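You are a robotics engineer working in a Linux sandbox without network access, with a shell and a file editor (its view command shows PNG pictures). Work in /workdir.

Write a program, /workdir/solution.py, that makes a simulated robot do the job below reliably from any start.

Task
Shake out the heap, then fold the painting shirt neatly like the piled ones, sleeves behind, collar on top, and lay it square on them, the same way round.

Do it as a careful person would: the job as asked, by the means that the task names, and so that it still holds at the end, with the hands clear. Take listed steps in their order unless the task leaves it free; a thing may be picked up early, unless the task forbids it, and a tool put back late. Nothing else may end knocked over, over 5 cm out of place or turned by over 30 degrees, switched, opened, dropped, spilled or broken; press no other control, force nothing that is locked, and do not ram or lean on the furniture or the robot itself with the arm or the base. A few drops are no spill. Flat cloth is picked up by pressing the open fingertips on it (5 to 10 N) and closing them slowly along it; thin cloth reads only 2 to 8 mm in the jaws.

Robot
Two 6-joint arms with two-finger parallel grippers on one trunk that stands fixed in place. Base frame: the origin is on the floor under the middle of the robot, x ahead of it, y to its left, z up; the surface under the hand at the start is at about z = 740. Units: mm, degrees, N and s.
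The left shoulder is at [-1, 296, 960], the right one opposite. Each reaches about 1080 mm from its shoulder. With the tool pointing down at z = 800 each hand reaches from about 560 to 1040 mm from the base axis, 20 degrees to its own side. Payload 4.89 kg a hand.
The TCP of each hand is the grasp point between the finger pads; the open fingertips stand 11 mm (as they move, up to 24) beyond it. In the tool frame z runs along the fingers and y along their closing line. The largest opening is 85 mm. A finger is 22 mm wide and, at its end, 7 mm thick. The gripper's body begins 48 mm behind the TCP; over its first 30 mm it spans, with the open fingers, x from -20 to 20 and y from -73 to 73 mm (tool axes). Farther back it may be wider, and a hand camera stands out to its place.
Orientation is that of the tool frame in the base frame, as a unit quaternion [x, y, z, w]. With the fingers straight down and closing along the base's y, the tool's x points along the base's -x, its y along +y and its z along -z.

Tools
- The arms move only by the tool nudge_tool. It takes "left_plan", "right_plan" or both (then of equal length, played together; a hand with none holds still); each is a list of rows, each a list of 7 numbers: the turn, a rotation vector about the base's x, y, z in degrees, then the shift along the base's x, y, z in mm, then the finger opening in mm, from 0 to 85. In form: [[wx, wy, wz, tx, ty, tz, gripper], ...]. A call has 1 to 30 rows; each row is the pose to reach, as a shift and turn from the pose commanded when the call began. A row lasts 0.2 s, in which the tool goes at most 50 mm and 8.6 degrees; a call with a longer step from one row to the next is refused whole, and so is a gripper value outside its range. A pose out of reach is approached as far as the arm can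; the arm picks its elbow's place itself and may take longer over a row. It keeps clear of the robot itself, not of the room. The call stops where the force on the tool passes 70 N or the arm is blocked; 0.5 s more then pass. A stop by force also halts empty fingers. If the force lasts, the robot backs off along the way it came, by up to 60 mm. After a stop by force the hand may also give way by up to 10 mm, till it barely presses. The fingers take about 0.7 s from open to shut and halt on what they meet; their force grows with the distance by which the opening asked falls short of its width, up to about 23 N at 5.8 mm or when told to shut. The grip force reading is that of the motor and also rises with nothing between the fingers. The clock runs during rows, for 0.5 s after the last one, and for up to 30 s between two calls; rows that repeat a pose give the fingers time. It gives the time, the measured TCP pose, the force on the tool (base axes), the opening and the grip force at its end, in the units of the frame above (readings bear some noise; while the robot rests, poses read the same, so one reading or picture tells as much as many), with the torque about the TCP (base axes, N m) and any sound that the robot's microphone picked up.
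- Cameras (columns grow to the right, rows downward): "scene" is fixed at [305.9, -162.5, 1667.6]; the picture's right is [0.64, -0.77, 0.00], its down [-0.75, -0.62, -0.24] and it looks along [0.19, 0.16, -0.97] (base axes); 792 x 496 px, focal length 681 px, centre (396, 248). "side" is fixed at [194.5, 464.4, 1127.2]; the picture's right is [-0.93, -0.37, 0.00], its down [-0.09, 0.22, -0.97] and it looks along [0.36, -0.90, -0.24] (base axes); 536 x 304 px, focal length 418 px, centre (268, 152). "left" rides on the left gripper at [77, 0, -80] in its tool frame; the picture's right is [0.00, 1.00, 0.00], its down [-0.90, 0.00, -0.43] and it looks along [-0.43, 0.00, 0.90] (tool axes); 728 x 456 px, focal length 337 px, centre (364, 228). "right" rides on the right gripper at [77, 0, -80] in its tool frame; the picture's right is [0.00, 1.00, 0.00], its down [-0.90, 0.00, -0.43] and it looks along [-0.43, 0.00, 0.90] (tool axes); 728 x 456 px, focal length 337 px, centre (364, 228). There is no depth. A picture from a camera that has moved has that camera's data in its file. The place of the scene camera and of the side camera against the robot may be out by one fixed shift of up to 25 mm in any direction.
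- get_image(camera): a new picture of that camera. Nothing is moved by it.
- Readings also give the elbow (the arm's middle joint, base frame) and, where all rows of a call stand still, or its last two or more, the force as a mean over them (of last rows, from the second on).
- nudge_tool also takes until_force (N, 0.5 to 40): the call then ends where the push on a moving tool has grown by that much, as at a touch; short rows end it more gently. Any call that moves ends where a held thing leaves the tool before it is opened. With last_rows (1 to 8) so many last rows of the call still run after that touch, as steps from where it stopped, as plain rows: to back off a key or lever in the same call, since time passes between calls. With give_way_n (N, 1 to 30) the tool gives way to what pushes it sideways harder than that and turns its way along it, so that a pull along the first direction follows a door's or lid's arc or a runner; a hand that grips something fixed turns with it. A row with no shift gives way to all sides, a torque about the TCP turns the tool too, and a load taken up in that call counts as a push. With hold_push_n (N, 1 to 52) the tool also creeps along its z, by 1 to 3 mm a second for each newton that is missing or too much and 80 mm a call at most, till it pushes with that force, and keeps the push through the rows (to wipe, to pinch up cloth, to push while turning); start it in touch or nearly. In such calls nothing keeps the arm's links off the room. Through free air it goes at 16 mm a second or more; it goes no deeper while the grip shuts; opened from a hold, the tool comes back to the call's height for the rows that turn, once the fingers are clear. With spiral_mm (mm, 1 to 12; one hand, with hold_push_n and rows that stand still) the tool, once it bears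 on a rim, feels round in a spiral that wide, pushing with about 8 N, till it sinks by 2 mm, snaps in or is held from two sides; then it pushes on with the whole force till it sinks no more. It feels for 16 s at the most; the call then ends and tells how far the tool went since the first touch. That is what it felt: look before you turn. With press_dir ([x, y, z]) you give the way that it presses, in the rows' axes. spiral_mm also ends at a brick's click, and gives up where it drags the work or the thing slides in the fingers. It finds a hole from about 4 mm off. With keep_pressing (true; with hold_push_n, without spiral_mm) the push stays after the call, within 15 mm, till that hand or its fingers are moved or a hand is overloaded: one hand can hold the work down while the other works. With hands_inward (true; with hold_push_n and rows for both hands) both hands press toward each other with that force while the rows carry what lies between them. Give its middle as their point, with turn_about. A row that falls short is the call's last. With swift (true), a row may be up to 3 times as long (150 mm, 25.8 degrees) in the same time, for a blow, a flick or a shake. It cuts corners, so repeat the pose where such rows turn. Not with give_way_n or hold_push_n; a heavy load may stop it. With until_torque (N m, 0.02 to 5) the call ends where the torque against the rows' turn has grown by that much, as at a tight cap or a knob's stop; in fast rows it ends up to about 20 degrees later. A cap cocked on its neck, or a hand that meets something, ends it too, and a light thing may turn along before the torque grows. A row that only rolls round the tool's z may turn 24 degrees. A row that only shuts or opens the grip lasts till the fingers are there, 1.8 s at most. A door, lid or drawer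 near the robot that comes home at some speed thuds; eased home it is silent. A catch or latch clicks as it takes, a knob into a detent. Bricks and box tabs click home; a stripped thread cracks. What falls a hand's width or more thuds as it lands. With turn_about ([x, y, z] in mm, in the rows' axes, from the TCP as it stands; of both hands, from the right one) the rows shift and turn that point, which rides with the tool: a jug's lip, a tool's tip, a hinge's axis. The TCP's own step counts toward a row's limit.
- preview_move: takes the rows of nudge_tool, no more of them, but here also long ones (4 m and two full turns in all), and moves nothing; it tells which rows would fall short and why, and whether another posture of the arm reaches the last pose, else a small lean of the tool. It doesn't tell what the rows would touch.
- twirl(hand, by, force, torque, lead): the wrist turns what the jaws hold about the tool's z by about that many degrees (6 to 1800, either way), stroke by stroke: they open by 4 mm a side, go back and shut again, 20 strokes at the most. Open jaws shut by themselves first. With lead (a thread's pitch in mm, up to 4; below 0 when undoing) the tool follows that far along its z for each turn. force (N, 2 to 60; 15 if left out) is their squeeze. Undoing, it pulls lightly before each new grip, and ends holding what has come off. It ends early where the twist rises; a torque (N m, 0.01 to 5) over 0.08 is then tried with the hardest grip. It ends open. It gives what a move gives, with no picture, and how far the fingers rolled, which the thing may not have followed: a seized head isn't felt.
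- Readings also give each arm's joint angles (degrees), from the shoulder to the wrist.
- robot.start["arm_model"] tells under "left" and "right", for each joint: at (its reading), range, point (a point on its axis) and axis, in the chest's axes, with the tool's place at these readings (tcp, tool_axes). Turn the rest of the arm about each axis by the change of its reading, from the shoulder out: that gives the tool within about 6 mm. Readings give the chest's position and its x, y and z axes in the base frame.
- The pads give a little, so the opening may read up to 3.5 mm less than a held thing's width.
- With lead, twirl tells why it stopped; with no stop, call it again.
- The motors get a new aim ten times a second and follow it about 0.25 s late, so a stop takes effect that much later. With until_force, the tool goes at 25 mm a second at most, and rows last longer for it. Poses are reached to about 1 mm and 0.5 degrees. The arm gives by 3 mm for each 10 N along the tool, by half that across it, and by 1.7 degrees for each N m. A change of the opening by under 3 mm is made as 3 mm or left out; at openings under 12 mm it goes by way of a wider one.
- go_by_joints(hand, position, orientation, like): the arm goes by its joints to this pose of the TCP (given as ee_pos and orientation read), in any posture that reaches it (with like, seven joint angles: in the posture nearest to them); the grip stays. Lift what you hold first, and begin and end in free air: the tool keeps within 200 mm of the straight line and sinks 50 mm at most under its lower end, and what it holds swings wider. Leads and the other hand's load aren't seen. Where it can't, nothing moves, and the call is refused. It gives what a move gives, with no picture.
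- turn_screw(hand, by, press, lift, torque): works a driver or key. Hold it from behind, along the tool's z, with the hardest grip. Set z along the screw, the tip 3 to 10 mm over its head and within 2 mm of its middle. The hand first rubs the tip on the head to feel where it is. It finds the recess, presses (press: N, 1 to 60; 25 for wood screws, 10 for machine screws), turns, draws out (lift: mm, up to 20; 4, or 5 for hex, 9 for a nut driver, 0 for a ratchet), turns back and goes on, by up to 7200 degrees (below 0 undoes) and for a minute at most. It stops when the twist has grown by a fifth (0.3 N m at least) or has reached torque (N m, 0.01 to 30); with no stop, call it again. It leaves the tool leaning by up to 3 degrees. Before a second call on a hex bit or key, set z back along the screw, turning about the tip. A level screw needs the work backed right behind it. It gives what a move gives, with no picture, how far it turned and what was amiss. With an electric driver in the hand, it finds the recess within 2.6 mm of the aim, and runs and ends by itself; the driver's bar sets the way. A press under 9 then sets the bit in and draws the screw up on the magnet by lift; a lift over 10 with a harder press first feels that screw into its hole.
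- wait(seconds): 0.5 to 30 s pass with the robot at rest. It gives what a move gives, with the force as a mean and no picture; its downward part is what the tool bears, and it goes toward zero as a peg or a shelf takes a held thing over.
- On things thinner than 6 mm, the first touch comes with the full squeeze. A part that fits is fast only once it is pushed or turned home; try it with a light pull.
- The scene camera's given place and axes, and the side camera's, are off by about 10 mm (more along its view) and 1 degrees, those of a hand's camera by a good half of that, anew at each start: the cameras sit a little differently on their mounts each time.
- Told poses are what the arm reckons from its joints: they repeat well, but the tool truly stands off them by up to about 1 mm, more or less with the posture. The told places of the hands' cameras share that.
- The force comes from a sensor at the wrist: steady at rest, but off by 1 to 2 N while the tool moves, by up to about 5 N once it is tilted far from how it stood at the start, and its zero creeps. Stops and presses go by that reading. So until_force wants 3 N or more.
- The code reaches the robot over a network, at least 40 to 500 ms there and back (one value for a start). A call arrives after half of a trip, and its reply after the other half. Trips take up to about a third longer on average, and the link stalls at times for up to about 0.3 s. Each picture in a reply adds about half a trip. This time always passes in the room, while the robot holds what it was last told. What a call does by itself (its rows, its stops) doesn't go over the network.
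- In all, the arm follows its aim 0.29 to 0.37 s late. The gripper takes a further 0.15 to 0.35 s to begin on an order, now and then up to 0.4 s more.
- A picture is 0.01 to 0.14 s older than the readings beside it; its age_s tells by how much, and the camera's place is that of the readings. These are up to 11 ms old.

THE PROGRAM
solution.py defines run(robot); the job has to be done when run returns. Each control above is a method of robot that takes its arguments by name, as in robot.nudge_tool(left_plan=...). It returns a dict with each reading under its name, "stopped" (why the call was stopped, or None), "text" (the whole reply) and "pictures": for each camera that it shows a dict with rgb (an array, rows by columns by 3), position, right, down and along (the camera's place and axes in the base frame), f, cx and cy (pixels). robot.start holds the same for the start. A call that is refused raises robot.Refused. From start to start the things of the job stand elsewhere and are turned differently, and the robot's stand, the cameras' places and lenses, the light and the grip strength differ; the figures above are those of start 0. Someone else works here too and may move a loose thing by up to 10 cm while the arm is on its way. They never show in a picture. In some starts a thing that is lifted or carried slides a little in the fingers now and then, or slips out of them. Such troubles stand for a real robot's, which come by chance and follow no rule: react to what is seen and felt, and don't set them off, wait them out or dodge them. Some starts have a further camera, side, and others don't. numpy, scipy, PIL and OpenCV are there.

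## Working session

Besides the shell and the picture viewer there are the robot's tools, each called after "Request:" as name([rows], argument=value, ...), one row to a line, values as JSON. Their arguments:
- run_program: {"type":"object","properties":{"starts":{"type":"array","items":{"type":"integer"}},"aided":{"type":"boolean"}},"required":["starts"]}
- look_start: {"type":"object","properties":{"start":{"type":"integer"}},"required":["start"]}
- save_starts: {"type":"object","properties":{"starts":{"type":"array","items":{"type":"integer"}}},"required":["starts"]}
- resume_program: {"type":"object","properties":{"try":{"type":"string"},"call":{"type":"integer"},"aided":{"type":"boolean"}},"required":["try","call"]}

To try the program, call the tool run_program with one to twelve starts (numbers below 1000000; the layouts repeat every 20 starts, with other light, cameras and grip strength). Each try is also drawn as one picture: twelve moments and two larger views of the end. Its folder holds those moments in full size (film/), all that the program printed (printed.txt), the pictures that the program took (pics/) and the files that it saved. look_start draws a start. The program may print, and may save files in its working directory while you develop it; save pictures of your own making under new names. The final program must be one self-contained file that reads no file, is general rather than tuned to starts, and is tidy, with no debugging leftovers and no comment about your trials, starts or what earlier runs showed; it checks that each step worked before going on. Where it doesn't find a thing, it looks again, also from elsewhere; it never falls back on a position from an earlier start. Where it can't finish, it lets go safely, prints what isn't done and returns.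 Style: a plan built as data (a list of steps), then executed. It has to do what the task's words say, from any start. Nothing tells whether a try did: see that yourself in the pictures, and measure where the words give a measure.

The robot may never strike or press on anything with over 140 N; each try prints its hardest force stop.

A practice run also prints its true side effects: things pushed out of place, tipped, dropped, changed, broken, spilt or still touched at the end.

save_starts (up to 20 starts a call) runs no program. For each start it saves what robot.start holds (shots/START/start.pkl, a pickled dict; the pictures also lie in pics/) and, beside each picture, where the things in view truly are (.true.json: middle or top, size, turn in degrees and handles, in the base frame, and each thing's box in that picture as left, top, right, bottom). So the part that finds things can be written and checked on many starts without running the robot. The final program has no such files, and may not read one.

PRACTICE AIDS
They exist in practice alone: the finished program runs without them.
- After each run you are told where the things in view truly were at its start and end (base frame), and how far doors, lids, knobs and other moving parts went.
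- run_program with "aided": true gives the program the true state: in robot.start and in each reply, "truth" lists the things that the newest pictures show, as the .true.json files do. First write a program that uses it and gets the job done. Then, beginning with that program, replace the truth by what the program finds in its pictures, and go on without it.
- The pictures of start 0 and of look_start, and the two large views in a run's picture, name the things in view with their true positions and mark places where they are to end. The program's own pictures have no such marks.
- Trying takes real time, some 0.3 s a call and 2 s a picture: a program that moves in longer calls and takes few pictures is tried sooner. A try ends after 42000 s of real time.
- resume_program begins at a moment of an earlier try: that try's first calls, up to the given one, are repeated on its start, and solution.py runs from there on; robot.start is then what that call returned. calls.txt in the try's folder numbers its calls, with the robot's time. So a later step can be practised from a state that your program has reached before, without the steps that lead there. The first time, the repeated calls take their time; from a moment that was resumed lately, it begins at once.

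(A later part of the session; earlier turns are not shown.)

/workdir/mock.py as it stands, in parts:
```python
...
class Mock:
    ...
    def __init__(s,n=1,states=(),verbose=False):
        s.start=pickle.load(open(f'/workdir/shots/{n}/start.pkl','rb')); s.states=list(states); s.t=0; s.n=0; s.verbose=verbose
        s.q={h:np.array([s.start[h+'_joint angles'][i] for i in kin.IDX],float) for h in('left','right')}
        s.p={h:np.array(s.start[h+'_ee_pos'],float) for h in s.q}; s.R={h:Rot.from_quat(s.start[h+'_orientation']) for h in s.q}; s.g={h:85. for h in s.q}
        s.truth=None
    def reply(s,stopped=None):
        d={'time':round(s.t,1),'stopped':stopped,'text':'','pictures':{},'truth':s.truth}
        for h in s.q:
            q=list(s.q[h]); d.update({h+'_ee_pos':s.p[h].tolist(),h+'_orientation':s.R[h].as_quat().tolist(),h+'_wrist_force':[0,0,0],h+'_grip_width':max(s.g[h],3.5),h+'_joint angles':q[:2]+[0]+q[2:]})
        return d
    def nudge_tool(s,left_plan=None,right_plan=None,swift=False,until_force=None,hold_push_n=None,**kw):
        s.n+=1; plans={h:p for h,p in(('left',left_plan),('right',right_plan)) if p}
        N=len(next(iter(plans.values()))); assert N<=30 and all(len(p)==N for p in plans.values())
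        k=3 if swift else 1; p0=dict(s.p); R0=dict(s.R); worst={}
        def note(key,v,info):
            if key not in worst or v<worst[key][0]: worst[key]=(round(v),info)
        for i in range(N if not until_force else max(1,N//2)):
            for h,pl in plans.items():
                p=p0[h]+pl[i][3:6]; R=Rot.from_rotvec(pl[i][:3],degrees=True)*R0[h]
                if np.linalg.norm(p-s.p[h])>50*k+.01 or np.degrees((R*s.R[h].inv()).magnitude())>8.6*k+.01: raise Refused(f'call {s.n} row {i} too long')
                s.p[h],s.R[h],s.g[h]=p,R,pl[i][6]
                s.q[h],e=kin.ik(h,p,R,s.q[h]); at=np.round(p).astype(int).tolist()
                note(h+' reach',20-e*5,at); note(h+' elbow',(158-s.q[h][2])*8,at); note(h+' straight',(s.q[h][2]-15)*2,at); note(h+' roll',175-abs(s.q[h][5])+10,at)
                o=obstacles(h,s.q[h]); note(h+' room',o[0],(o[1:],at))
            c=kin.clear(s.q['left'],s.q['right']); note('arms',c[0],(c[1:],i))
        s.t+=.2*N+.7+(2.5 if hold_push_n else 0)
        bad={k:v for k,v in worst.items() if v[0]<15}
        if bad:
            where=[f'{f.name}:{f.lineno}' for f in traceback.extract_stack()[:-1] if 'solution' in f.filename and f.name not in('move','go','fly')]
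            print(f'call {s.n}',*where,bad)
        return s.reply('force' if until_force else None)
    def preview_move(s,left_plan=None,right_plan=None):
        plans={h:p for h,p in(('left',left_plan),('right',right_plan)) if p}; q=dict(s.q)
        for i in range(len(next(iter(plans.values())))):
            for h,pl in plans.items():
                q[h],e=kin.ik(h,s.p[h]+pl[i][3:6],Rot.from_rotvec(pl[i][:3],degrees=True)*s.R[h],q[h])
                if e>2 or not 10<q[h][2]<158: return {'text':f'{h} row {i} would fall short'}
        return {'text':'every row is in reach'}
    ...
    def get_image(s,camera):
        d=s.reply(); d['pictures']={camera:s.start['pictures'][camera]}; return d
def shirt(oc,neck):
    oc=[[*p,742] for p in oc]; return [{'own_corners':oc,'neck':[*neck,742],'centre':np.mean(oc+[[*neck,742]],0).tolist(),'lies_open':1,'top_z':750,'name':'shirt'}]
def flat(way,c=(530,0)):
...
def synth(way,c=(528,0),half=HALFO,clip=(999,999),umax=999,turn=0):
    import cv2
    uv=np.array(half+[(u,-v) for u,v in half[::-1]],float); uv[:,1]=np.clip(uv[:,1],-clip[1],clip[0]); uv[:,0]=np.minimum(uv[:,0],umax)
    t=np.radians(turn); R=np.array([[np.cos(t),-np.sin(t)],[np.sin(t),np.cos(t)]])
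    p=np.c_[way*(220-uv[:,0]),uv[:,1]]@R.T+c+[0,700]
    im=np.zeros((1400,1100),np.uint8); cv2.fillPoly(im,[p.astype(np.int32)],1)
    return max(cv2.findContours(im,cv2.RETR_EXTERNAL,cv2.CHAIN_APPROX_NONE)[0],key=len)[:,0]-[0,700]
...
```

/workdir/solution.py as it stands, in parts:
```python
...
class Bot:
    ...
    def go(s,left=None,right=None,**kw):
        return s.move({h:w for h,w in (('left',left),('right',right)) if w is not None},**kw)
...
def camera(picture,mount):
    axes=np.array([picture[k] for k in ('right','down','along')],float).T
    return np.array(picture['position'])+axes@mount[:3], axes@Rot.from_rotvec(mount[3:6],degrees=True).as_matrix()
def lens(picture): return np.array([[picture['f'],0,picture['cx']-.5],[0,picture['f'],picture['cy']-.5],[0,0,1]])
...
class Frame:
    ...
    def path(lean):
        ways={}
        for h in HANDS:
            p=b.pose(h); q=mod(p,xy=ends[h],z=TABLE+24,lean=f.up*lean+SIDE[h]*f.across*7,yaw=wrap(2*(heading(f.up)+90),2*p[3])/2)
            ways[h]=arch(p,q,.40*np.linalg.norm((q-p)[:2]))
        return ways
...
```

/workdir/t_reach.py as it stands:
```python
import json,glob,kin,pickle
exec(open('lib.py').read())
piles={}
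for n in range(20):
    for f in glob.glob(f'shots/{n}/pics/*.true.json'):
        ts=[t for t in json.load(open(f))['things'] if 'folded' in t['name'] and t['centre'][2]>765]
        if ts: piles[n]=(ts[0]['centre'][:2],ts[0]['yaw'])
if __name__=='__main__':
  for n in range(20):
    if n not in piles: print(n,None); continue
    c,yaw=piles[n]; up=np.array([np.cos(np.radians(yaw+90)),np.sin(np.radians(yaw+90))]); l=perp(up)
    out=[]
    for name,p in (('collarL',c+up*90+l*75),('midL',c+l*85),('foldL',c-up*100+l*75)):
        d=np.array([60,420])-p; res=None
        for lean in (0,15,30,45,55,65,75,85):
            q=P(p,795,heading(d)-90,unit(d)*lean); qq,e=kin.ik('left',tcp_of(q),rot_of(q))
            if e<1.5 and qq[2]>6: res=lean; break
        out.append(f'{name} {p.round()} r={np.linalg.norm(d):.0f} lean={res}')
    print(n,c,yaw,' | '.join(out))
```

View /workdir/tmp/m.png

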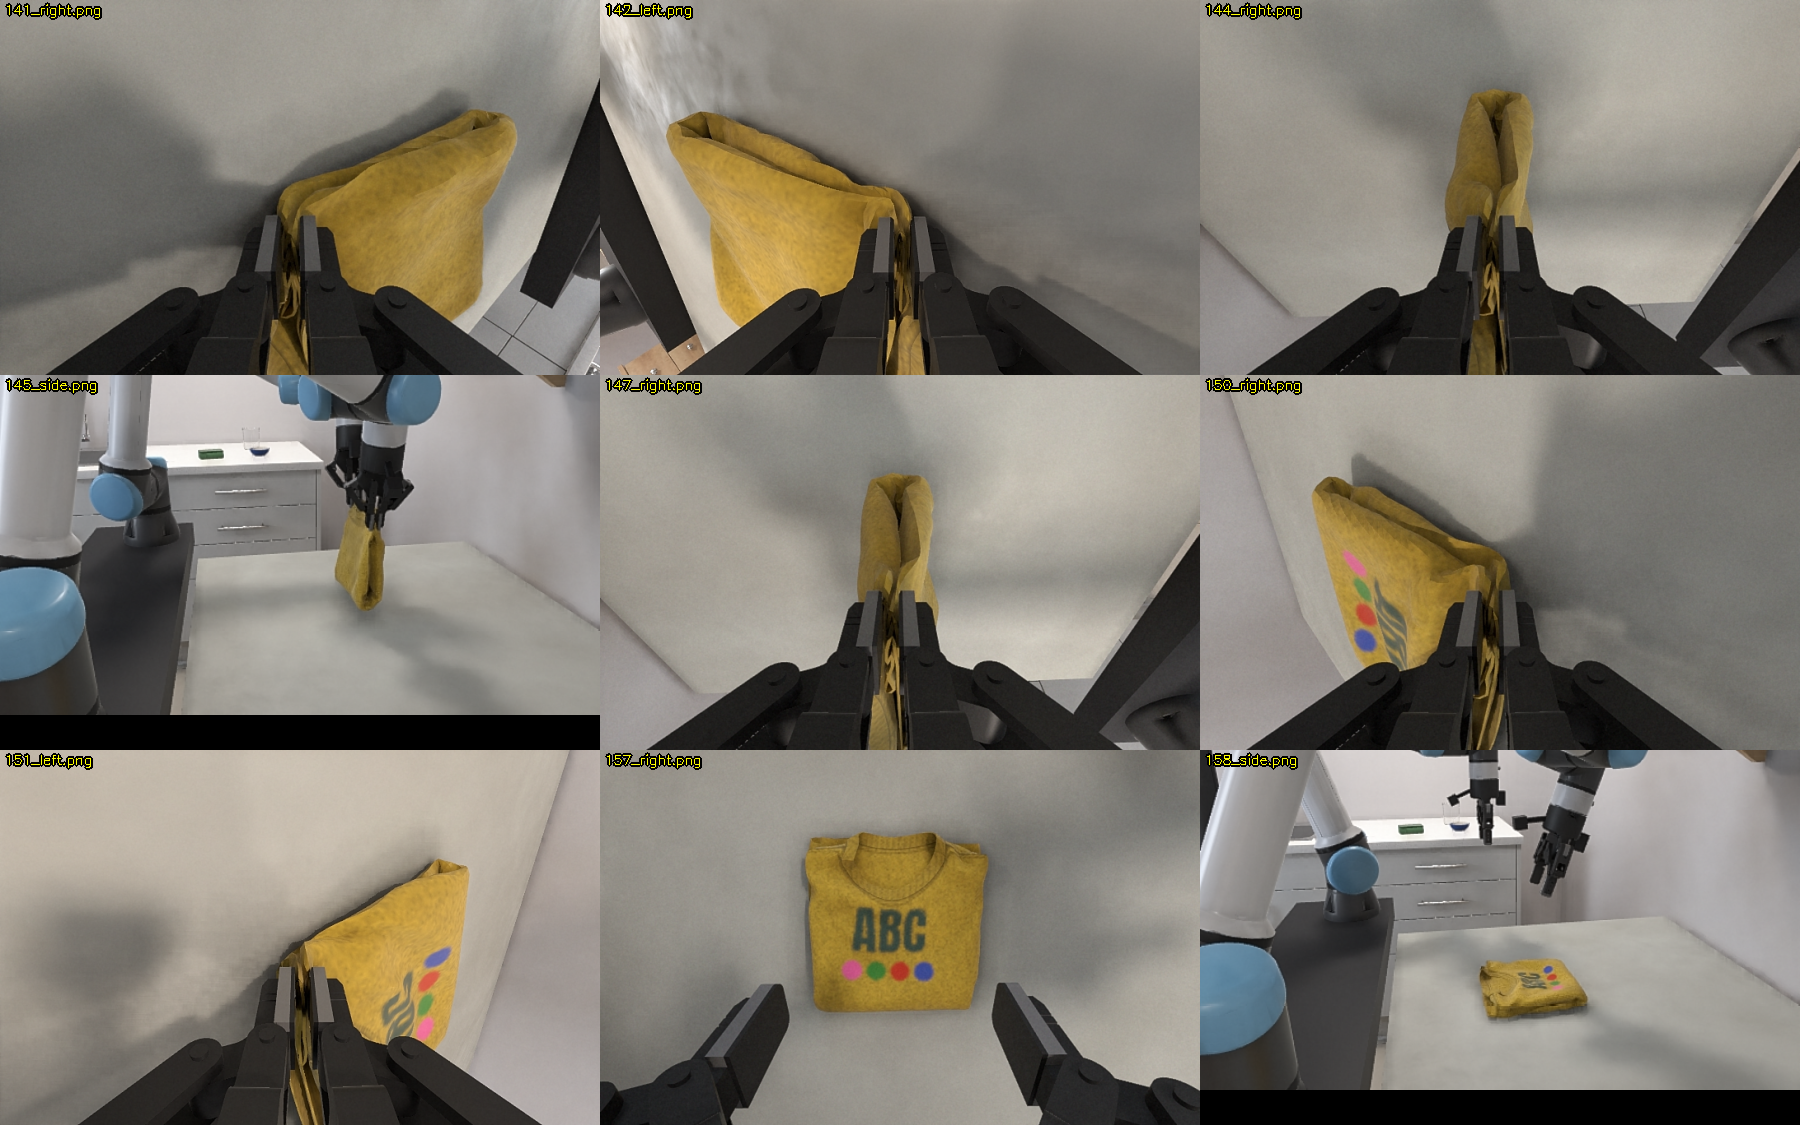

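```bash
cd /workdir && cat > main.py <<'EOF'
"""Shake out a heaped T-shirt, fold it like the piled ones and lay it on them.

Lengths are in mm and angles in degrees, in the robot's base frame.
"""
import cv2
import numpy as np
from scipy import ndimage
from scipy.optimize import least_squares
from scipy.spatial.transform import Rotation

HANDS = ('left', 'right')
SIDE = {'left': 1, 'right': -1}
X, Y, Z = np.eye(3)
AHEAD = X[:2]
DOWN = Rotation.from_quat([0, 1, 0, 0])
TABLE = 741.0                       # height of the table top
TIP = 24.0                          # shut fingertips beyond the TCP
CAMERA = np.array([77, 0, -80 - TIP])   # hand camera from the fingertips, tool axes

# The garment. u runs from the tips of the neck toward the hem, v across from the middle.
LENGTH, HEM_WIDTH = 437, 312
SLEEVE_TIP = (108, 236)
FOLDED_LENGTH, FOLDED_WIDTH = 229, 189
DOTS_U = 155.5                      # the row of dots in the print
DOTS = ('pink', 'green', 'red', 'blue')     # from the wearer's right to left

MAP_ORIGIN, MAP_SIZE = np.array([100., -950.]), (950, 1500)
HEM_X = 718                         # both arms reach all of a shirt whose hem lies here


class Trouble(Exception):
    """A step did not work out."""


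_log = None  #DEV
def log(*a):  #DEV
    global _log  #DEV
    _log = _log or open('log.txt', 'w')  #DEV
    print(*[np.round(x, 1).tolist() if isinstance(x, (np.ndarray, np.floating, float)) else x for x in a], file=_log, flush=True)  #DEV
# ---------------------------------------------------------------- plane geometry

def unit(v):
    return np.asarray(v, float) / np.linalg.norm(v)


def perp(v):
    """v turned a quarter turn to the left."""
    return np.array([-v[1], v[0]])


def heading(v):
    return np.degrees(np.arctan2(v[1], v[0]))


def toward(angle):
    return np.array([np.cos(np.radians(angle)), np.sin(np.radians(angle))])


def wrap(angle, about=0, period=360):
    return (angle - about + period / 2) % period - period / 2 + about


class Frame:
    """Places (u, v) on a shirt whose collar points along `up`; v grows to the robot's left."""

    def __init__(self, origin, up):
        self.origin, self.up = origin, unit(up)
        self.across = perp(self.up) * np.sign(self.up[0])

    def at(self, u, v):
        return self.origin - self.up * u + self.across * v

    def of(self, points):
        return np.stack([(self.origin - points) @ self.up, (points - self.origin) @ self.across], -1)


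# ---------------------------------------------------------------- hand poses
# A pose is [x, y, z of the fingertips, yaw, lean x, lean y, opening]. At yaw 0 the fingers close
# along y; the lean is a vector, in degrees, toward the side to which the hand's body tilts.

def pose(xy, z, yaw=0, lean=(0, 0), opening=0):
    return np.array([*xy, z, yaw, *lean, opening], float)


def rotation(p):
    tilt = Rotation.from_rotvec([-p[5], p[4], 0], degrees=True)
    return tilt * Rotation.from_euler('z', p[3], degrees=True) * DOWN


def yaw_and_lean(turn, yaw_near):
    body = -turn.apply(Z)
    lean = toward(heading(body)) * np.degrees(np.arccos(np.clip(body[2], -1, 1)))
    upright = Rotation.from_rotvec([lean[1], -lean[0], 0], degrees=True) * turn * DOWN.inv()
    return wrap(upright.as_rotvec(degrees=True)[2], yaw_near), lean


def changed(p, shift=(0, 0), rise=0, xy=None, z=None, yaw=None, lean=None, opening=None):
    q = p.copy()
    q[:3] += [*shift, rise]
    for part, value in ((slice(0, 2), xy), (2, z), (3, yaw), (slice(4, 6), lean), (6, opening)):
        if value is not None:
            q[part] = value
    return q


def undercut(p):
    """How far the lowest corner of the fingers lies below the pose's point."""
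    turn = rotation(p)
    return 11 * abs(turn.apply(X)[2]) + (p[6] / 2 + 3) * abs(turn.apply(Y)[2])


def edge_pose(xy, z, out, lean, yaw_near, opening=0):
    """A hand that leans toward `out` and closes along it, as for taking an edge."""
    return pose(xy, z, wrap(heading(out) + 90, yaw_near, 180), out * lean, opening)


def holding_pose(hand, xy, z, forward, pitch=0, splay=0):
    """One of two hands that hold an edge side by side, pitched toward `forward` and splayed outward."""
    angles = [heading(forward), pitch, -SIDE[hand] * splay]
    turn = Rotation.from_euler('ZYX', angles, degrees=True)
    turn = turn * Rotation.from_euler('z', -SIDE[hand] * 90, degrees=True) * DOWN
    return pose(xy, z, *yaw_and_lean(turn, heading(forward) - SIDE[hand] * 90))


def abreast(middle, z, width, forward=AHEAD, pitch=0):
    return {h: holding_pose(h, middle + perp(forward) * SIDE[h] * width / 2, z, forward, pitch) for h in HANDS}


def one_after_another(*stages):
    return {h: [stage[h] for stage in stages] for h in stages[0]}


def eye_pose(place, yaw=0, lean=(0, 0)):
    """The pose that puts the hand's camera at `place`."""
    p = pose(place[:2], place[2], yaw, lean, 85)
    p[:3] -= rotation(p).apply(CAMERA)
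    return p


def arch(start, end, height):
    """The way of an edge that is folded over."""
    shares = (.33, .62, .9, 1, .9, .62, .33, 0)
    return [changed(start + (end - start) * i / 8, rise=height * share) for i, share in enumerate(shares, 1)]


PARKED = {'left': pose((430, 370), 980, opening=85), 'right': pose((430, -420), 1000, opening=85)}


# ---------------------------------------------------------------- the arms

class Arms:
    """Moves the hands along ways: {hand: pose or list of poses}."""

    def __init__(self, robot):
        self.robot, self.reading = robot, robot.start
        self.opening = {h: 0 if self.width(h) < 11 else min(85, self.width(h)) for h in HANDS}

    def width(self, hand):
        return self.reading[hand + '_grip_width']

    def pose(self, hand):
        turn = Rotation.from_quat(self.reading[hand + '_orientation'])
        joints = self.reading[hand + '_joint angles']
        tip = self.reading[hand + '_ee_pos'] + turn.apply(Z) * TIP
        return pose(tip[:2], tip[2], *yaw_and_lean(turn, SIDE[hand] * (joints[6] - joints[0])), self.opening[hand])

    def gap(self):
        return np.linalg.norm(self.pose('left')[:2] - self.pose('right')[:2])

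    def plans(self, ways):
        plans = {}
        for hand, way in ways.items():
            back = Rotation.from_quat(self.reading[hand + '_orientation']).inv()
            plans[hand + '_plan'] = [
                [*(rotation(p) * back).as_rotvec(degrees=True).tolist(),
                 *(p[:3] - rotation(p).apply(Z) * TIP - self.reading[hand + '_ee_pos']).tolist(), float(p[6])]
                for p in np.atleast_2d(way)]
        return plans

    def rows(self, ways, step, turn):
        """The ways cut into rows that are no longer than step and turn."""
        ways = np.stack([np.r_[[self.pose(h)], np.atleast_2d(way)] for h, way in ways.items()], 1)
        rows = []
        for start, end in zip(ways, ways[1:]):
            change = end - start
            angle = np.linalg.norm(change[:, 3:6], axis=1)
            length = np.linalg.norm(change[:, :3], axis=1) + np.radians(angle) * TIP
            count = int(np.ceil(max(1, length.max() / step, angle.max() / turn)))
            rows += [np.c_[(start + change * i / count)[:, :6], end[:, 6]] for i in range(1, count + 1)]
        return np.array(rows)

    def move(self, ways, step=45, turn=8, rest=0, **options):
        """Follow the ways. True if until_force ended the move; any other stop is Trouble."""
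        rows = self.rows(ways, step, turn)
        rows = np.r_[rows, np.repeat(rows[-1:], rest, 0)]
        calls = max(np.ceil(len(rows) / 30), np.ceil(np.ptp(rows[..., 3], axis=0).max() / 140))
        for part in np.array_split(rows, calls):
            ways = dict(zip(ways, part.swapaxes(0, 1)))
            self.reading = self.robot.nudge_tool(**self.plans(ways), **options)
            self.opening.update({h: way[-1, 6] for h, way in ways.items()})
            stopped = self.reading.get('stopped')
            if stopped and 'until_force' in options and 'as much as was asked' in stopped:
                return True
            if stopped:
                self.say('STOPPED')  #DEV
                raise Trouble(stopped)
            for hand, way in ways.items():
                miss = self.pose(hand) - way[-1]
                if 'hold_push_n' not in options and max(np.linalg.norm(miss[:3]) / 2, np.linalg.norm(miss[3:6])) > 6:
                    self.say('SHORT'); log(way[-1], self.reading['text'][-900:])  #DEV
                    raise Trouble(f'the {hand} hand fell short')
        return False

    def fly(self, **ways):
        """A quick move of empty hands."""
        self.move(ways, step=80, turn=20, rest=1, swift=True)

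    def reaches(self, ways):
        text = self.robot.preview_move(**self.plans(ways))['text']
        if 'short' in text: log('   preview', text[:150])  #DEV
        return 'short' not in text

    def first_in_reach(self, choices, ways_of):
        for choice in choices:
            if self.reaches(ways_of(choice)):
                log('   choice', choice)  #DEV
                return choice
        raise Trouble('the cloth is out of reach')

    def pinch(self, grips, slide=0, least=1.0):
        """Press the open fingers down at grips, slide them the way they point, and shut them."""
        self.move({h: changed(p, rise=undercut(p) + 4) for h, p in grips.items()})
        ways = {}
        for hand, grip in grips.items():
            p = self.pose(hand)
            way = [p, p] + [changed(p, shift=-unit(grip[4:6]) * slide * i / 3) for i in range(4 if slide else 0)]
            ways[hand] = way + [changed(way[-1], opening=0)]
        self.move(ways, hold_push_n=7, press_dir=[0, 0, -1])
        self.say('pinched')  #DEV
        self.check_hold(grips, least)

    def check_hold(self, hands=HANDS, least=1.0):
        for hand in hands:
            if self.width(hand) < least:
                raise Trouble(f'the {hand} hand does not hold the cloth')

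    def release(self, away, opening=24):
        """Open, draw the fingers off the cloth by `away` and lift them."""
        self.move({h: release_way(self.pose(h), shift, opening) for h, shift in away.items()})

    def picture(self):
        reply = self.robot.get_image(camera='right')
        for t in reply.get('truth') or []:  #DEV
            if 'own_corners' in t: log('   truth', *[np.array(t[k]).astype(int).tolist() for k in ('own_corners', 'neck')], t['lies_open'], t['top_z'])  #DEV
        return reply['pictures']['right']
    def say(self, tag):  #DEV
        l = self.reading  #DEV
        log(f"[{tag}] t={l['time']} {(l.get('stopped') or '')[:90]}", *[f"{h[0]}:{np.round(self.pose(h)[:6]).astype(int).tolist()} F{l[h+'_wrist_force']} g{self.width(h)}" for h in HANDS])  #DEV


def release_way(p, away, opening=24):
    q = changed(p, opening=opening)
    q[2] += undercut(q) - undercut(p)
    return [q, q, q] + [changed(q, away, rise, lean=q[4:6] * share) for rise, share in ((6, 1), (40, .8), (90, .6))]


# ---------------------------------------------------------------- seeing

def camera(picture, mount):
    """Place and axes of the camera; mount is the error of the told ones (shift, then turn)."""
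    axes = np.array([picture[k] for k in ('right', 'down', 'along')], float).T
    return picture['position'] + axes @ mount[:3], axes @ Rotation.from_rotvec(mount[3:], degrees=True).as_matrix()


def lens(picture):
    return np.array([[picture['f'], 0, picture['cx'] - .5], [0, picture['f'], picture['cy'] - .5], [0, 0, 1]])


def project(picture, mount, points):
    place, axes = camera(picture, mount)
    rays = (points - place) @ axes @ lens(picture).T
    return rays[..., :2] / rays[..., 2:]


def fit_mount(sights, points):
    """The mount error and the points' places that best explain (picture, pixels) pairs."""
    def misfit(v):
        pixels = [(project(picture, v[:6], v[6:].reshape(-1, 3)) - seen).ravel() for picture, seen in sights]
        return np.r_[np.concatenate(pixels) / .5, v[:3] / 6, v[3:6] / .6]

    fit = least_squares(misfit, np.r_[np.zeros(6), points.ravel()], loss='soft_l1')
    return fit.x[:6], fit.x[6:].reshape(-1, 3), np.sqrt(np.mean(fit.fun[:-6] ** 2)) * .5


def disc(radius):
    return cv2.getStructuringElement(cv2.MORPH_ELLIPSE, (2 * radius + 1, 2 * radius + 1))


class TopView:
    """Pictures redrawn as seen from straight above, a cell for each millimetre, for things at height z."""

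    def __init__(self, mount, z):
        self.mount, self.z = mount, z
        self.rgb = np.zeros((*MAP_SIZE[::-1], 3), np.float32)
        self.seen = np.zeros(MAP_SIZE[::-1], bool)

    def add(self, picture, leave_out=None):
        """Fill the cells not seen so far; leave_out gives the corners of a body to be ignored."""
        place, axes = camera(picture, self.mount)
        to_pixels = lens(picture) @ axes.T @ np.c_[X, Y, np.r_[MAP_ORIGIN, self.z] - place]

        def redraw(image):
            return cv2.warpPerspective(image, to_pixels, MAP_SIZE, flags=cv2.INTER_LINEAR | cv2.WARP_INVERSE_MAP)

        rgb = np.array(picture['rgb'], np.float32)[..., :3]
        grey = (rgb.min(2) > .7 * rgb.max(2)) & (rgb.max(2) > 70)
        if grey.any():
            rgb *= 180 / np.median(rgb[grey], 0)
        rgb = cv2.GaussianBlur(redraw(rgb), (0, 0), .8)
        if leave_out is not None:
            shadow = place + (leave_out - place) * (self.z - place[2]) / (leave_out[:, 2:] - place[2])
            cv2.fillConvexPoly(rgb, cv2.convexHull((shadow[:, :2] - MAP_ORIGIN).astype(np.int32)), (180, 180, 180))
        rows, columns = np.indices(grey.shape)
        right, down = (columns - picture['cx']) / picture['f'], (rows - picture['cy']) / picture['f']
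        past_fingers = (down < .09) | ((abs(right) < .2) & (down < .55))
        new = (cv2.erode(redraw(past_fingers.astype(np.float32)), disc(3)) > .99) & ~self.seen
        self.rgb[new] = rgb[new]
        self.seen |= new
        r, g, b = np.moveaxis(self.rgb, 2, 0)
        self.tints = {'pink': np.minimum(r - g, 3 * (b - .9 * g)) / (r + 20),
                      'green': (g - np.maximum(r, b)) / (g + 20),
                      'red': np.minimum(r - 1.6 * g, 1.5 * r - 3 * b) / (r + 20),
                      'blue': (b - np.maximum(r, g)) / (b + 20)}
        yellow = (b < .54 * r) & (g > .6 * r) & (g < 1.02 * r) & (r > 28)
        cloth = (yellow | (np.max(list(self.tints.values()), 0) > .15)).astype(np.uint8)
        self.cloth = cv2.morphologyEx(cv2.morphologyEx(cloth, cv2.MORPH_OPEN, disc(1)), cv2.MORPH_CLOSE, disc(2))
        return self

    def outlines(self):
        """The outlines of the pieces of cloth, the largest first, anticlockwise in steps of 2 mm."""
        found = cv2.findContours(self.cloth, cv2.RETR_EXTERNAL, cv2.CHAIN_APPROX_NONE)[0]
        found = sorted((c for c in found if cv2.contourArea(c) > 4000), key=cv2.contourArea, reverse=True)
        return [evenly(c[:, 0] + MAP_ORIGIN) for c in found]

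    def cut_off(self, outline):
        """The points of an outline that lie at the rim of what was seen."""
        columns, rows = (outline - MAP_ORIGIN).astype(int).T
        return outline[cv2.erode(self.seen.astype(np.uint8), disc(4))[rows, columns] == 0]

    def spots(self, tint, whole=True):
        """The middles of the dots of that tint; with whole false, also of dots that are partly hidden."""
        strength = self.tints[tint]
        labels = ndimage.label(strength > .12)[0]
        found = []
        for label, box in enumerate(ndimage.find_objects(labels), 1):
            spot = labels[box] == label
            weight = np.clip(strength[box] / np.percentile(strength[box][spot], 80) - .4, 0, .3) * spot
            size = (weight > 0).sum()
            if (150 < size < 700 and max(spot.shape) < 1.5 * min(spot.shape)) or (not whole and 40 < size < 700):
                found.append(ndimage.center_of_mass(weight)[::-1] + MAP_ORIGIN + [box[1].start, box[0].start])
        return found

    def dot_rows(self):
        """Every complete row of the print's dots, in the order of DOTS."""
        pinks, greens, reds, blues = map(self.spots, DOTS)
        return [np.array([pink, green, red, blue])
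                for blue in blues for red in reds if 20 < np.linalg.norm(red - blue) < 36
                for green in greens if np.linalg.norm(green - 2 * red + blue) < 8
                for pink in pinks if np.linalg.norm(pink - 3 * red + 2 * blue) < 12]

    def wearers_right(self, outline):
        """The way to the wearer's right on this piece of cloth, or None if its print does not show."""
        blues, reds = ([p for p in self.spots(tint, False) if depth(outline, p) > 0] for tint in ('blue', 'red'))
        pairs = [red - blue for blue in blues for red in reds if 12 < np.linalg.norm(red - blue) < 40]
        return unit(pairs[0]) if pairs else None


def evenly(outline):
    points = ndimage.gaussian_filter1d(outline, 2, axis=0, mode='wrap')
    if cv2.contourArea(points.astype(np.float32), True) < 0:
        points = points[::-1]
    points = np.r_[points, points[:1]]
    run_length = np.r_[0, np.cumsum(np.linalg.norm(np.diff(points, axis=0), axis=1))]
    at = np.arange(0, run_length[-1], 2)
    return np.c_[np.interp(at, run_length, points[:, 0]), np.interp(at, run_length, points[:, 1])]


def depth(outline, point):
    """How far the point lies inside the outline."""
    return cv2.pointPolygonTest(outline.astype(np.float32), tuple(map(float, point)), True)


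def extreme(points, way):
    """The tip of the points in that direction."""
    reach = points @ unit(way)
    near_tip = (reach > reach.max() - 3) & (np.linalg.norm(points - points[reach.argmax()], axis=1) < 25)
    return points[near_tip].mean(0)


def far_ends(outline):
    distances = np.linalg.norm(outline[:, None] - outline, axis=2)
    return outline[list(np.unravel_index(distances.argmax(), distances.shape))]


def find_hem(outline):
    """Two square corners a hem's width apart with a straight edge between them; the shirt lies to their left."""
    count, span = len(outline), 15
    bend = wrap(heading((np.roll(outline, -span, 0) - outline).T) - heading((outline - np.roll(outline, span, 0)).T))
    corners = np.flatnonzero((bend > 30) & (bend >= ndimage.maximum_filter1d(bend, 2 * span + 1, mode='wrap')))
    best, hem = 3.6, None
    for i in corners:
        for j in corners:
            width = np.linalg.norm(outline[j] - outline[i])
            if not HEM_WIDTH - 65 < width < HEM_WIDTH + 40:
                continue
            inward = perp(outline[j] - outline[i]) / width
            bow = (outline[np.arange(i, i + (j - i) % count) % count] - outline[i]) @ inward
            skew = [wrap(heading(outline[(k + step) % count] - outline[k]) - heading(inward))
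                    for k, step in ((i, -35), (j, 35))]
            misfit = abs(bow).max() / 12 + np.sum(np.square(skew)) / 30 ** 2 + ((width - HEM_WIDTH) / 38) ** 2
            if misfit < best:
                best, hem = misfit, outline[[i, j]]
    log('   hem', hem if hem is not None else None, best)  #DEV
    return hem


def edge_point(outline, point, out):
    """Where the line through `point` along `out` leaves the cloth."""
    offsets = outline - point
    beside = (abs(offsets @ perp(out)) < 6) & (abs(offsets @ out) < 45)
    return point + out * (offsets[beside] @ out).max() if beside.any() else point


def neck_frame(outline, foot, up):
    """The frame from the middle of the neck to `foot`, the middle of the other end."""
    frame = Frame(foot, up)
    for _ in range(3):
        v = frame.of(outline)[:, 1]
        tips = [extreme(outline[(v * side > 5) & (v * side < 85)], frame.up + .2 * side * frame.across)
                for side in (1, -1)]
        frame = Frame(np.mean(tips, 0), np.mean(tips, 0) - foot)
    return frame


def side_edge(frame, outline, side, first, last):
    """How far out one side lies, every 10 mm from u = first to u = last."""
    u, v = frame.of(outline).T
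    return np.array([np.max(v[abs(u - at) < 5] * side, initial=0) for at in np.arange(first, last, 10)])


# ---------------------------------------------------------------- the job

LEANS = (35, 30, 25, 20, 14, 8)


class Job:
    def __init__(self, robot):
        self.arms = Arms(robot)
        self.mount = np.zeros(6)
        self.pile = self.pile_top = None        # frame and height of the pile's top shirt
        self.view = self.outline = None         # the shirt as last seen
        self.shirt = self.length = None         # its frame and its length in that frame
        self.middle_y = 0

    # -- looking

    def look(self, eye=None, z=TABLE + 4):
        """See the whole outline of the shirt, adding pictures from elsewhere as needed."""
        arms, view = self.arms, TopView(self.mount, z)
        eye = np.array((325, self.middle_y) if eye is None else eye, float)
        elsewhere = [(470, 0), (300, -250), (300, 220), (470, -300), (470, 220)]
        pile_body = np.array([[*self.pile.at(u, v), height] for u in (-20, FOLDED_LENGTH + 20)
                              for v in (-115, 115) for height in (TABLE, self.pile_top + 5)])
        self.park_left()
        for _ in range(6):
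            arms.fly(right=eye_pose(np.r_[np.clip(eye, (250, -350), (480, 220)), TABLE + 530]))
            outlines = view.add(arms.picture(), pile_body).outlines()
            cut = view.cut_off(outlines[0]) if outlines else []
            if outlines and not len(cut):
                break
            eye = cut[len(cut) // 2] - (130, 0) if outlines else elsewhere.pop() if elsewhere else eye
        if not outlines:
            raise Trouble('the shirt is not to be seen')
        self.view, self.outline = view, outlines[0]
        self.shots = getattr(self, 'shots', 0) + 1  #DEV
        cv2.imwrite(f'top{self.shots:02d}.jpg', np.clip(view.rgb[650:1250, 110:710, ::-1], 0, 255).transpose(1, 0, 2)[::-1, ::-1])  #DEV

    def park_left(self):
        if np.linalg.norm(self.arms.pose('left')[:3] - PARKED['left'][:3]) > 20:
            self.arms.fly(left=PARKED['left'])

    def pile_dots(self, eye, near=None):
        """A picture from the pose `eye`, and the pile's dots in it or None."""
        self.arms.fly(right=eye)
        picture, z = self.arms.picture(), self.pile_top or TABLE + 36
        rows = TopView(self.mount, z).add(picture).dot_rows()
        rows = [row for row in rows if near is None or np.linalg.norm(row.mean(0) - near) < 130]
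        return picture, np.c_[min(rows, key=lambda row: row[0, 1]), [z] * 4] if rows else None

    def set_pile(self, dots):
        up = perp(unit(dots[3, :2] - dots[0, :2]))
        self.pile, self.pile_top = Frame(dots[:, :2].mean(0) + up * DOTS_U, up), dots[:, 2].mean()
        log('   pile', self.pile.origin, heading(up), self.pile_top)  #DEV

    def find_pile(self):
        """Find the pile by its print, and learn from several views of it how the hand camera sits."""
        self.park_left()
        for xy in ((490, -450), (490, -620), (450, -250), (560, -450)):
            dots = self.pile_dots(pose(xy, 1120, lean=(15, 0), opening=85))[1]
            if dots is not None:
                break
        else:
            raise Trouble('the pile is not to be seen')
        sights = []
        for yaw, lean, distance, aside in (
                (0, (25, 0), 300, (50, 0)), (70, (20, 20), 260, (30, 0)), (70, (0, -12), 330, (0, 0)),
                (0, (-5, 0), 300, (0, 100)), (-60, (15, -25), 280, (40, -60)), (-60, (25, 15), 240, (0, 0)),
                (0, (45, 0), 220, (0, -60))):
            ray = rotation(pose((0, 0), 0, yaw, lean)).apply([-.2, 0, .98])
            eye = eye_pose(dots.mean(0) - ray * distance + [*aside, 0], yaw, lean)
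            if self.arms.reaches({'right': eye}):
                picture, seen = self.pile_dots(eye, dots.mean(0)[:2])
                if seen is not None:
                    sights.append((picture, project(picture, self.mount, seen)))
        self.arms.fly(right=pose((490, -450), 1080, lean=(10, 0), opening=85))
        if len(sights) < 4:
            raise Trouble('the pile was seen from too few sides')
        mount, dots, pixel_error = fit_mount(sights, dots)
        log('   mount', len(sights), np.round(mount, 2).tolist(), dots, round(pixel_error, 2))  #DEV
        if pixel_error > 1:
            raise Trouble('the views of the pile do not agree')
        self.mount = mount
        self.set_pile(dots)
        self.middle_y = max(0, max(self.pile.at(u, FOLDED_WIDTH / 2)[1] for u in (0, FOLDED_LENGTH)) + 265)

    # -- opening the shirt

    def take(self, grips_at, slide=0, least=1.0, leans=LEANS):
        """Bring both hands over grips_at(lean), with the most lean in reach, and pinch."""
        arms = self.arms
        grips = grips_at(leans[0])
        far, near = sorted(HANDS, key=lambda h: -grips[h][0])
        in_line = grips[far][0] - grips[near][0] > abs(grips[far][1] - grips[near][1])
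        ready = {h: pose((450, SIDE[h] * 230), 990, grips[h][3], opening=grips[h][6]) for h in HANDS}
        arms.fly(**ready)

        def above(p):
            return changed(p, rise=70)

        def entry(lean):
            g = grips_at(lean)
            return {far: [above(g[far])] * 2 + [g[far]], near: [ready[near] if in_line else above(g[near]), above(g[near]), g[near]]}

        lean = arms.first_in_reach(leans, entry)
        arms.fly(**{h: way[:1 + in_line] for h, way in entry(lean).items()})
        arms.pinch(grips_at(lean), slide, least)

    def withdraw(self):
        """Take the empty hands back to their own sides, the nearer one first if they stand in line."""
        arms = self.arms
        now = {h: arms.pose(h) for h in HANDS}
        far, near = sorted(HANDS, key=lambda h: -now[h][0])
        home = {'left': PARKED['left'], 'right': pose((450, -200), 1020, opening=85)}
        if now[far][0] - now[near][0] > abs(now[far][1] - now[near][1]):
            arms.fly(**{near: home[near]})
        arms.fly(**home)

    def hang_and_shake(self, height, width, widest):
        """Lift what both hands hold, draw it taut and shake it. Gives the width at which it is held."""
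        arms, middle, z = self.arms, np.array([500, self.middle_y]), TABLE + height
        arms.move({h: changed(arms.pose(h), rise=50) for h in HANDS})
        arms.move(one_after_another(abreast(middle, TABLE + height * .55, min(max(arms.gap(), 220), widest)),
                                    abreast(middle, z, width)))
        taut = arms.move(abreast(middle, z, widest), step=10, until_force=4)
        arms.say('taut')  #DEV
        width = arms.gap() - 8 * taut
        swings = [abreast(middle + AHEAD * way * 70, z + 10 + way * 15, width) for way in (1, -1, 1, -1)]
        arms.move(one_after_another(*swings, abreast(middle, z, width)), step=148, rest=2, swift=True)
        arms.check_hold()
        return width

    def trail(self, end, way, forward, width, height, run_up, pitches, clearance):
        """Lay the hanging shirt down by moving along `way` to `end` while lowering the hands."""
        arms, sign = self.arms, np.sign(way @ forward)

        def ways(pitch):
            stages = [(run_up, height, 0), (run_up * .86, height - 48, 0), (run_up * .23, clearance + 95, .5),
                      (run_up * .07, clearance + 28, 1), (0, clearance, 1)]
            first_pitch = -20 if end[0] - way[0] * run_up > 620 else 0
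            return one_after_another(*[
                abreast(end - way * back, TABLE + z, width, forward, sign * pitch * share if share else first_pitch)
                for back, z, share in stages])

        pitch = arms.first_in_reach(pitches, lambda pitch: {
            h: w + release_way(w[-1], way * pitch / 2)[3:] for h, w in ways(pitch).items()})
        arms.move(ways(pitch))
        arms.say('laid')  #DEV
        arms.check_hold()
        arms.release({h: way * pitch / 2 for h in HANDS})
        self.withdraw()

    def shake_by_ends(self):
        """Shake the shirt out by the two points of it that lie farthest apart."""
        self.look(self.outline.mean(0) - (60, 0))
        ends = sorted(far_ends(self.outline), key=lambda p: -p[1])
        line = unit(ends[0] - ends[1])
        log('   ends', *ends)  #DEV
        self.take(lambda lean: {
            h: pose(end - line * SIDE[h] * 14, TABLE + 2, wrap(heading(line), 90) - 90 - SIDE[h] * 90,
                    line * SIDE[h] * lean, 36) for h, end in zip(HANDS, ends)}, leans=(12, 6, 0))
        width = self.hang_and_shake(365, 360, 520)
        self.trail(np.array([340, self.middle_y]), -AHEAD, AHEAD, width, 365, 345, (0,), 25)

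    def lay_by_hem(self, hem):
        """Hang the shirt by its hem and lay it face down, hem away from the robot.

        That needs the wearer's right in the left hand. Where the arms would have to cross for it,
        the shirt is laid down a quarter turn round, from where either hand can take either corner.
        """
        out = -perp(unit(hem[1] - hem[0]))
        right = self.view.wearers_right(self.outline)
        corners = hem[::-1] if right is None or right @ (hem[1] - hem[0]) > 0 else hem
        crossed = abs(wrap(heading(corners[0] - corners[1]) - 90)) > 112
        corners = corners[::-1] if crossed else corners
        line = unit(corners[0] - corners[1])
        log('   by hem', right if right is not None else None, crossed, heading(line))  #DEV
        spots = {h: edge_point(self.outline, corner - line * SIDE[h] * 12, out) for h, corner in zip(HANDS, corners)}
        self.take(lambda lean: {
            h: edge_pose(spot + out * 22, TABLE, out, lean, wrap(heading(line), 90) - 90 - SIDE[h] * 90, 30)
            for h, spot in spots.items()}, slide=31)
        width = self.hang_and_shake(LENGTH + 25, HEM_WIDTH - 50, HEM_WIDTH - 20)
        if crossed:
            self.trail(np.array([490, self.middle_y - 50]), -Y[:2], Y[:2], width, LENGTH + 25, 260, (38, 30, 22), 10)
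        else:
            self.trail(np.array([HEM_X - 8, self.middle_y]), AHEAD, AHEAD, width, LENGTH + 25, LENGTH + 5,
                       (38, 33, 28, 22), 10)

    def lies_ready(self, hem):
        """Whether the shirt lies spread out, face down and where it can be folded."""
        foot, up = hem.mean(0), perp(unit(hem[1] - hem[0]))
        if up @ AHEAD > -.96 or abs(foot[0] - HEM_X) > 35 or self.view.wearers_right(self.outline) is not None:
            return False
        self.shirt = neck_frame(self.outline, foot, up)
        self.length = self.shirt.of(edge_point(self.outline, foot, -up))[0]
        body = [side_edge(self.shirt, self.outline, side, 240, LENGTH - 40) for side in (1, -1)]
        sleeves = [side_edge(self.shirt, self.outline, side, 60, 220).max() for side in (1, -1)]
        log('   flat?', self.shirt.origin, heading(self.shirt.up), heading(up), self.length, np.min(body), np.max(body), np.array(sleeves))  #DEV
        return (abs(self.length - LENGTH) < 20 and self.shirt.up @ up > np.cos(np.radians(7))
                and np.min(body) > HEM_WIDTH / 2 - 30 and np.max(body) < HEM_WIDTH / 2 + 20
                and min(sleeves) > HEM_WIDTH / 2 + 25)

    def spread_out(self):
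        for _ in range(6):
            self.look()
            hem = find_hem(self.outline)
            if hem is None:
                self.shake_by_ends()
            elif self.lies_ready(hem):
                return
            else:
                self.lay_by_hem(hem)
        raise Trouble('the shirt does not lie flat')

    # -- folding

    def fold_over(self, ends_at, arch_share, step):
        """Carry the held edge over to ends_at(lean), with the most lean in reach, and let go."""
        arms = self.arms

        def ways(lean):
            return {h: arch(arms.pose(h), end, arch_share * np.linalg.norm(end[:2] - arms.pose(h)[:2]))
                    for h, end in ends_at(lean).items()}

        def away(way):
            return unit(way[-1][:2] - way[0][:2]) * 22

        chosen = ways(arms.first_in_reach(LEANS, lambda lean: {
            h: way + release_way(way[-1], away(way))[3:] for h, way in ways(lean).items()}))
        arms.move(chosen, step=step)
        arms.say('folded')  #DEV
        arms.release({h: away(way) for h, way in chosen.items()})
        self.withdraw()

    def fold_side(self, side):
        """Fold one side with its sleeve onto the back."""
        shirt, crease = self.shirt, FOLDED_WIDTH / 2 + 3
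        out, u = shirt.across * side, shirt.of(self.outline)[:, 0]
        hem_hand, sleeve_hand = HANDS[::side]
        corner = extreme(self.outline[u > LENGTH / 2], out - shirt.up)
        spots = {sleeve_hand: extreme(self.outline[u < LENGTH / 2], out),
                 hem_hand: edge_point(self.outline, corner + shirt.up * 11, out)}
        held = {sleeve_hand: SLEEVE_TIP, hem_hand: shirt.of(spots[hem_hand]) * (1, side)}
        heights = {sleeve_hand: TABLE + 20, hem_hand: TABLE + 14}
        log('   side', side, *[shirt.of(p) for p in spots.values()])  #DEV
        self.take(lambda lean: {h: edge_pose(spot + out * 22, TABLE, out, lean, 0, 30) for h, spot in spots.items()},
                  slide=31)
        self.fold_over(lambda lean: {
            h: edge_pose(shirt.at(u, side * (2 * crease - v + 12)), heights[h], -out, lean, 0)
            for h, (u, v) in held.items()}, .36, 30)
        self.look()
        edge = side_edge(shirt, self.outline, side, 45, self.length - 15)
        log('   edge', edge[::3].astype(int).tolist())  #DEV
        if abs(edge - FOLDED_WIDTH / 2).max() > 30:
            raise Trouble('the side did not fold straight')

    def fold_in_half(self):
        """Fold the hem up to the shoulders."""
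        shirt = self.shirt
        v = {h: SIDE[h] * (side_edge(shirt, self.outline, SIDE[h], self.length - 45, self.length - 15).mean() - 18)
             for h in HANDS}
        spots = {h: edge_point(self.outline, shirt.at(self.length, v[h]), -shirt.up) for h in HANDS}
        outs = {h: unit(-shirt.up + .2 * SIDE[h] * shirt.across) for h in HANDS}
        self.take(lambda lean: {h: edge_pose(spots[h] + outs[h] * 22, TABLE, outs[h], lean, -SIDE[h] * 90, 30)
                                for h in HANDS}, slide=36)
        self.fold_over(lambda lean: {h: holding_pose(h, shirt.at(44, v[h]), TABLE + 24, -shirt.up, -lean, 7)
                                     for h in HANDS}, .4, 35)
        self.look(z=TABLE + 9)
        self.measure_bundle()

    def measure_bundle(self):
        shirt = self.shirt
        end = shirt.of(self.outline)[:, 0].max()
        left, right = (side_edge(shirt, self.outline, side, end - 55, end - 15).mean() for side in (1, -1))
        foot = edge_point(self.outline, shirt.at(end, (left - right) / 2), -shirt.up)
        self.shirt = neck_frame(self.outline, foot, shirt.up)
        self.length = self.shirt.of(foot)[0]
        edges = np.array([side_edge(self.shirt, self.outline, side, 45, self.length - 20) for side in (1, -1)])
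        log('   bundle', self.shirt.origin, heading(self.shirt.up), self.length, edges[:, ::2].astype(int).tolist())  #DEV
        if abs(self.length - FOLDED_LENGTH) > 25 or abs(edges - FOLDED_WIDTH / 2).max() > 28:
            raise Trouble('the folded shirt is not the size of the others')

    # -- stacking

    def look_at_pile(self):
        """See where the pile stands now."""
        near = self.pile.at(DOTS_U, 0)
        for aside, height in (((0, 0), 330), ((0, 0), 450), ((60, 90), 450), ((60, -90), 450)):
            place = np.r_[near + aside, self.pile_top + height]
            eye = eye_pose(np.r_[max(place[0], 330), place[1:]], lean=(22, 0))
            dots = self.pile_dots(eye, near)[1] if self.arms.reaches({'right': eye}) else None
            if dots is not None:
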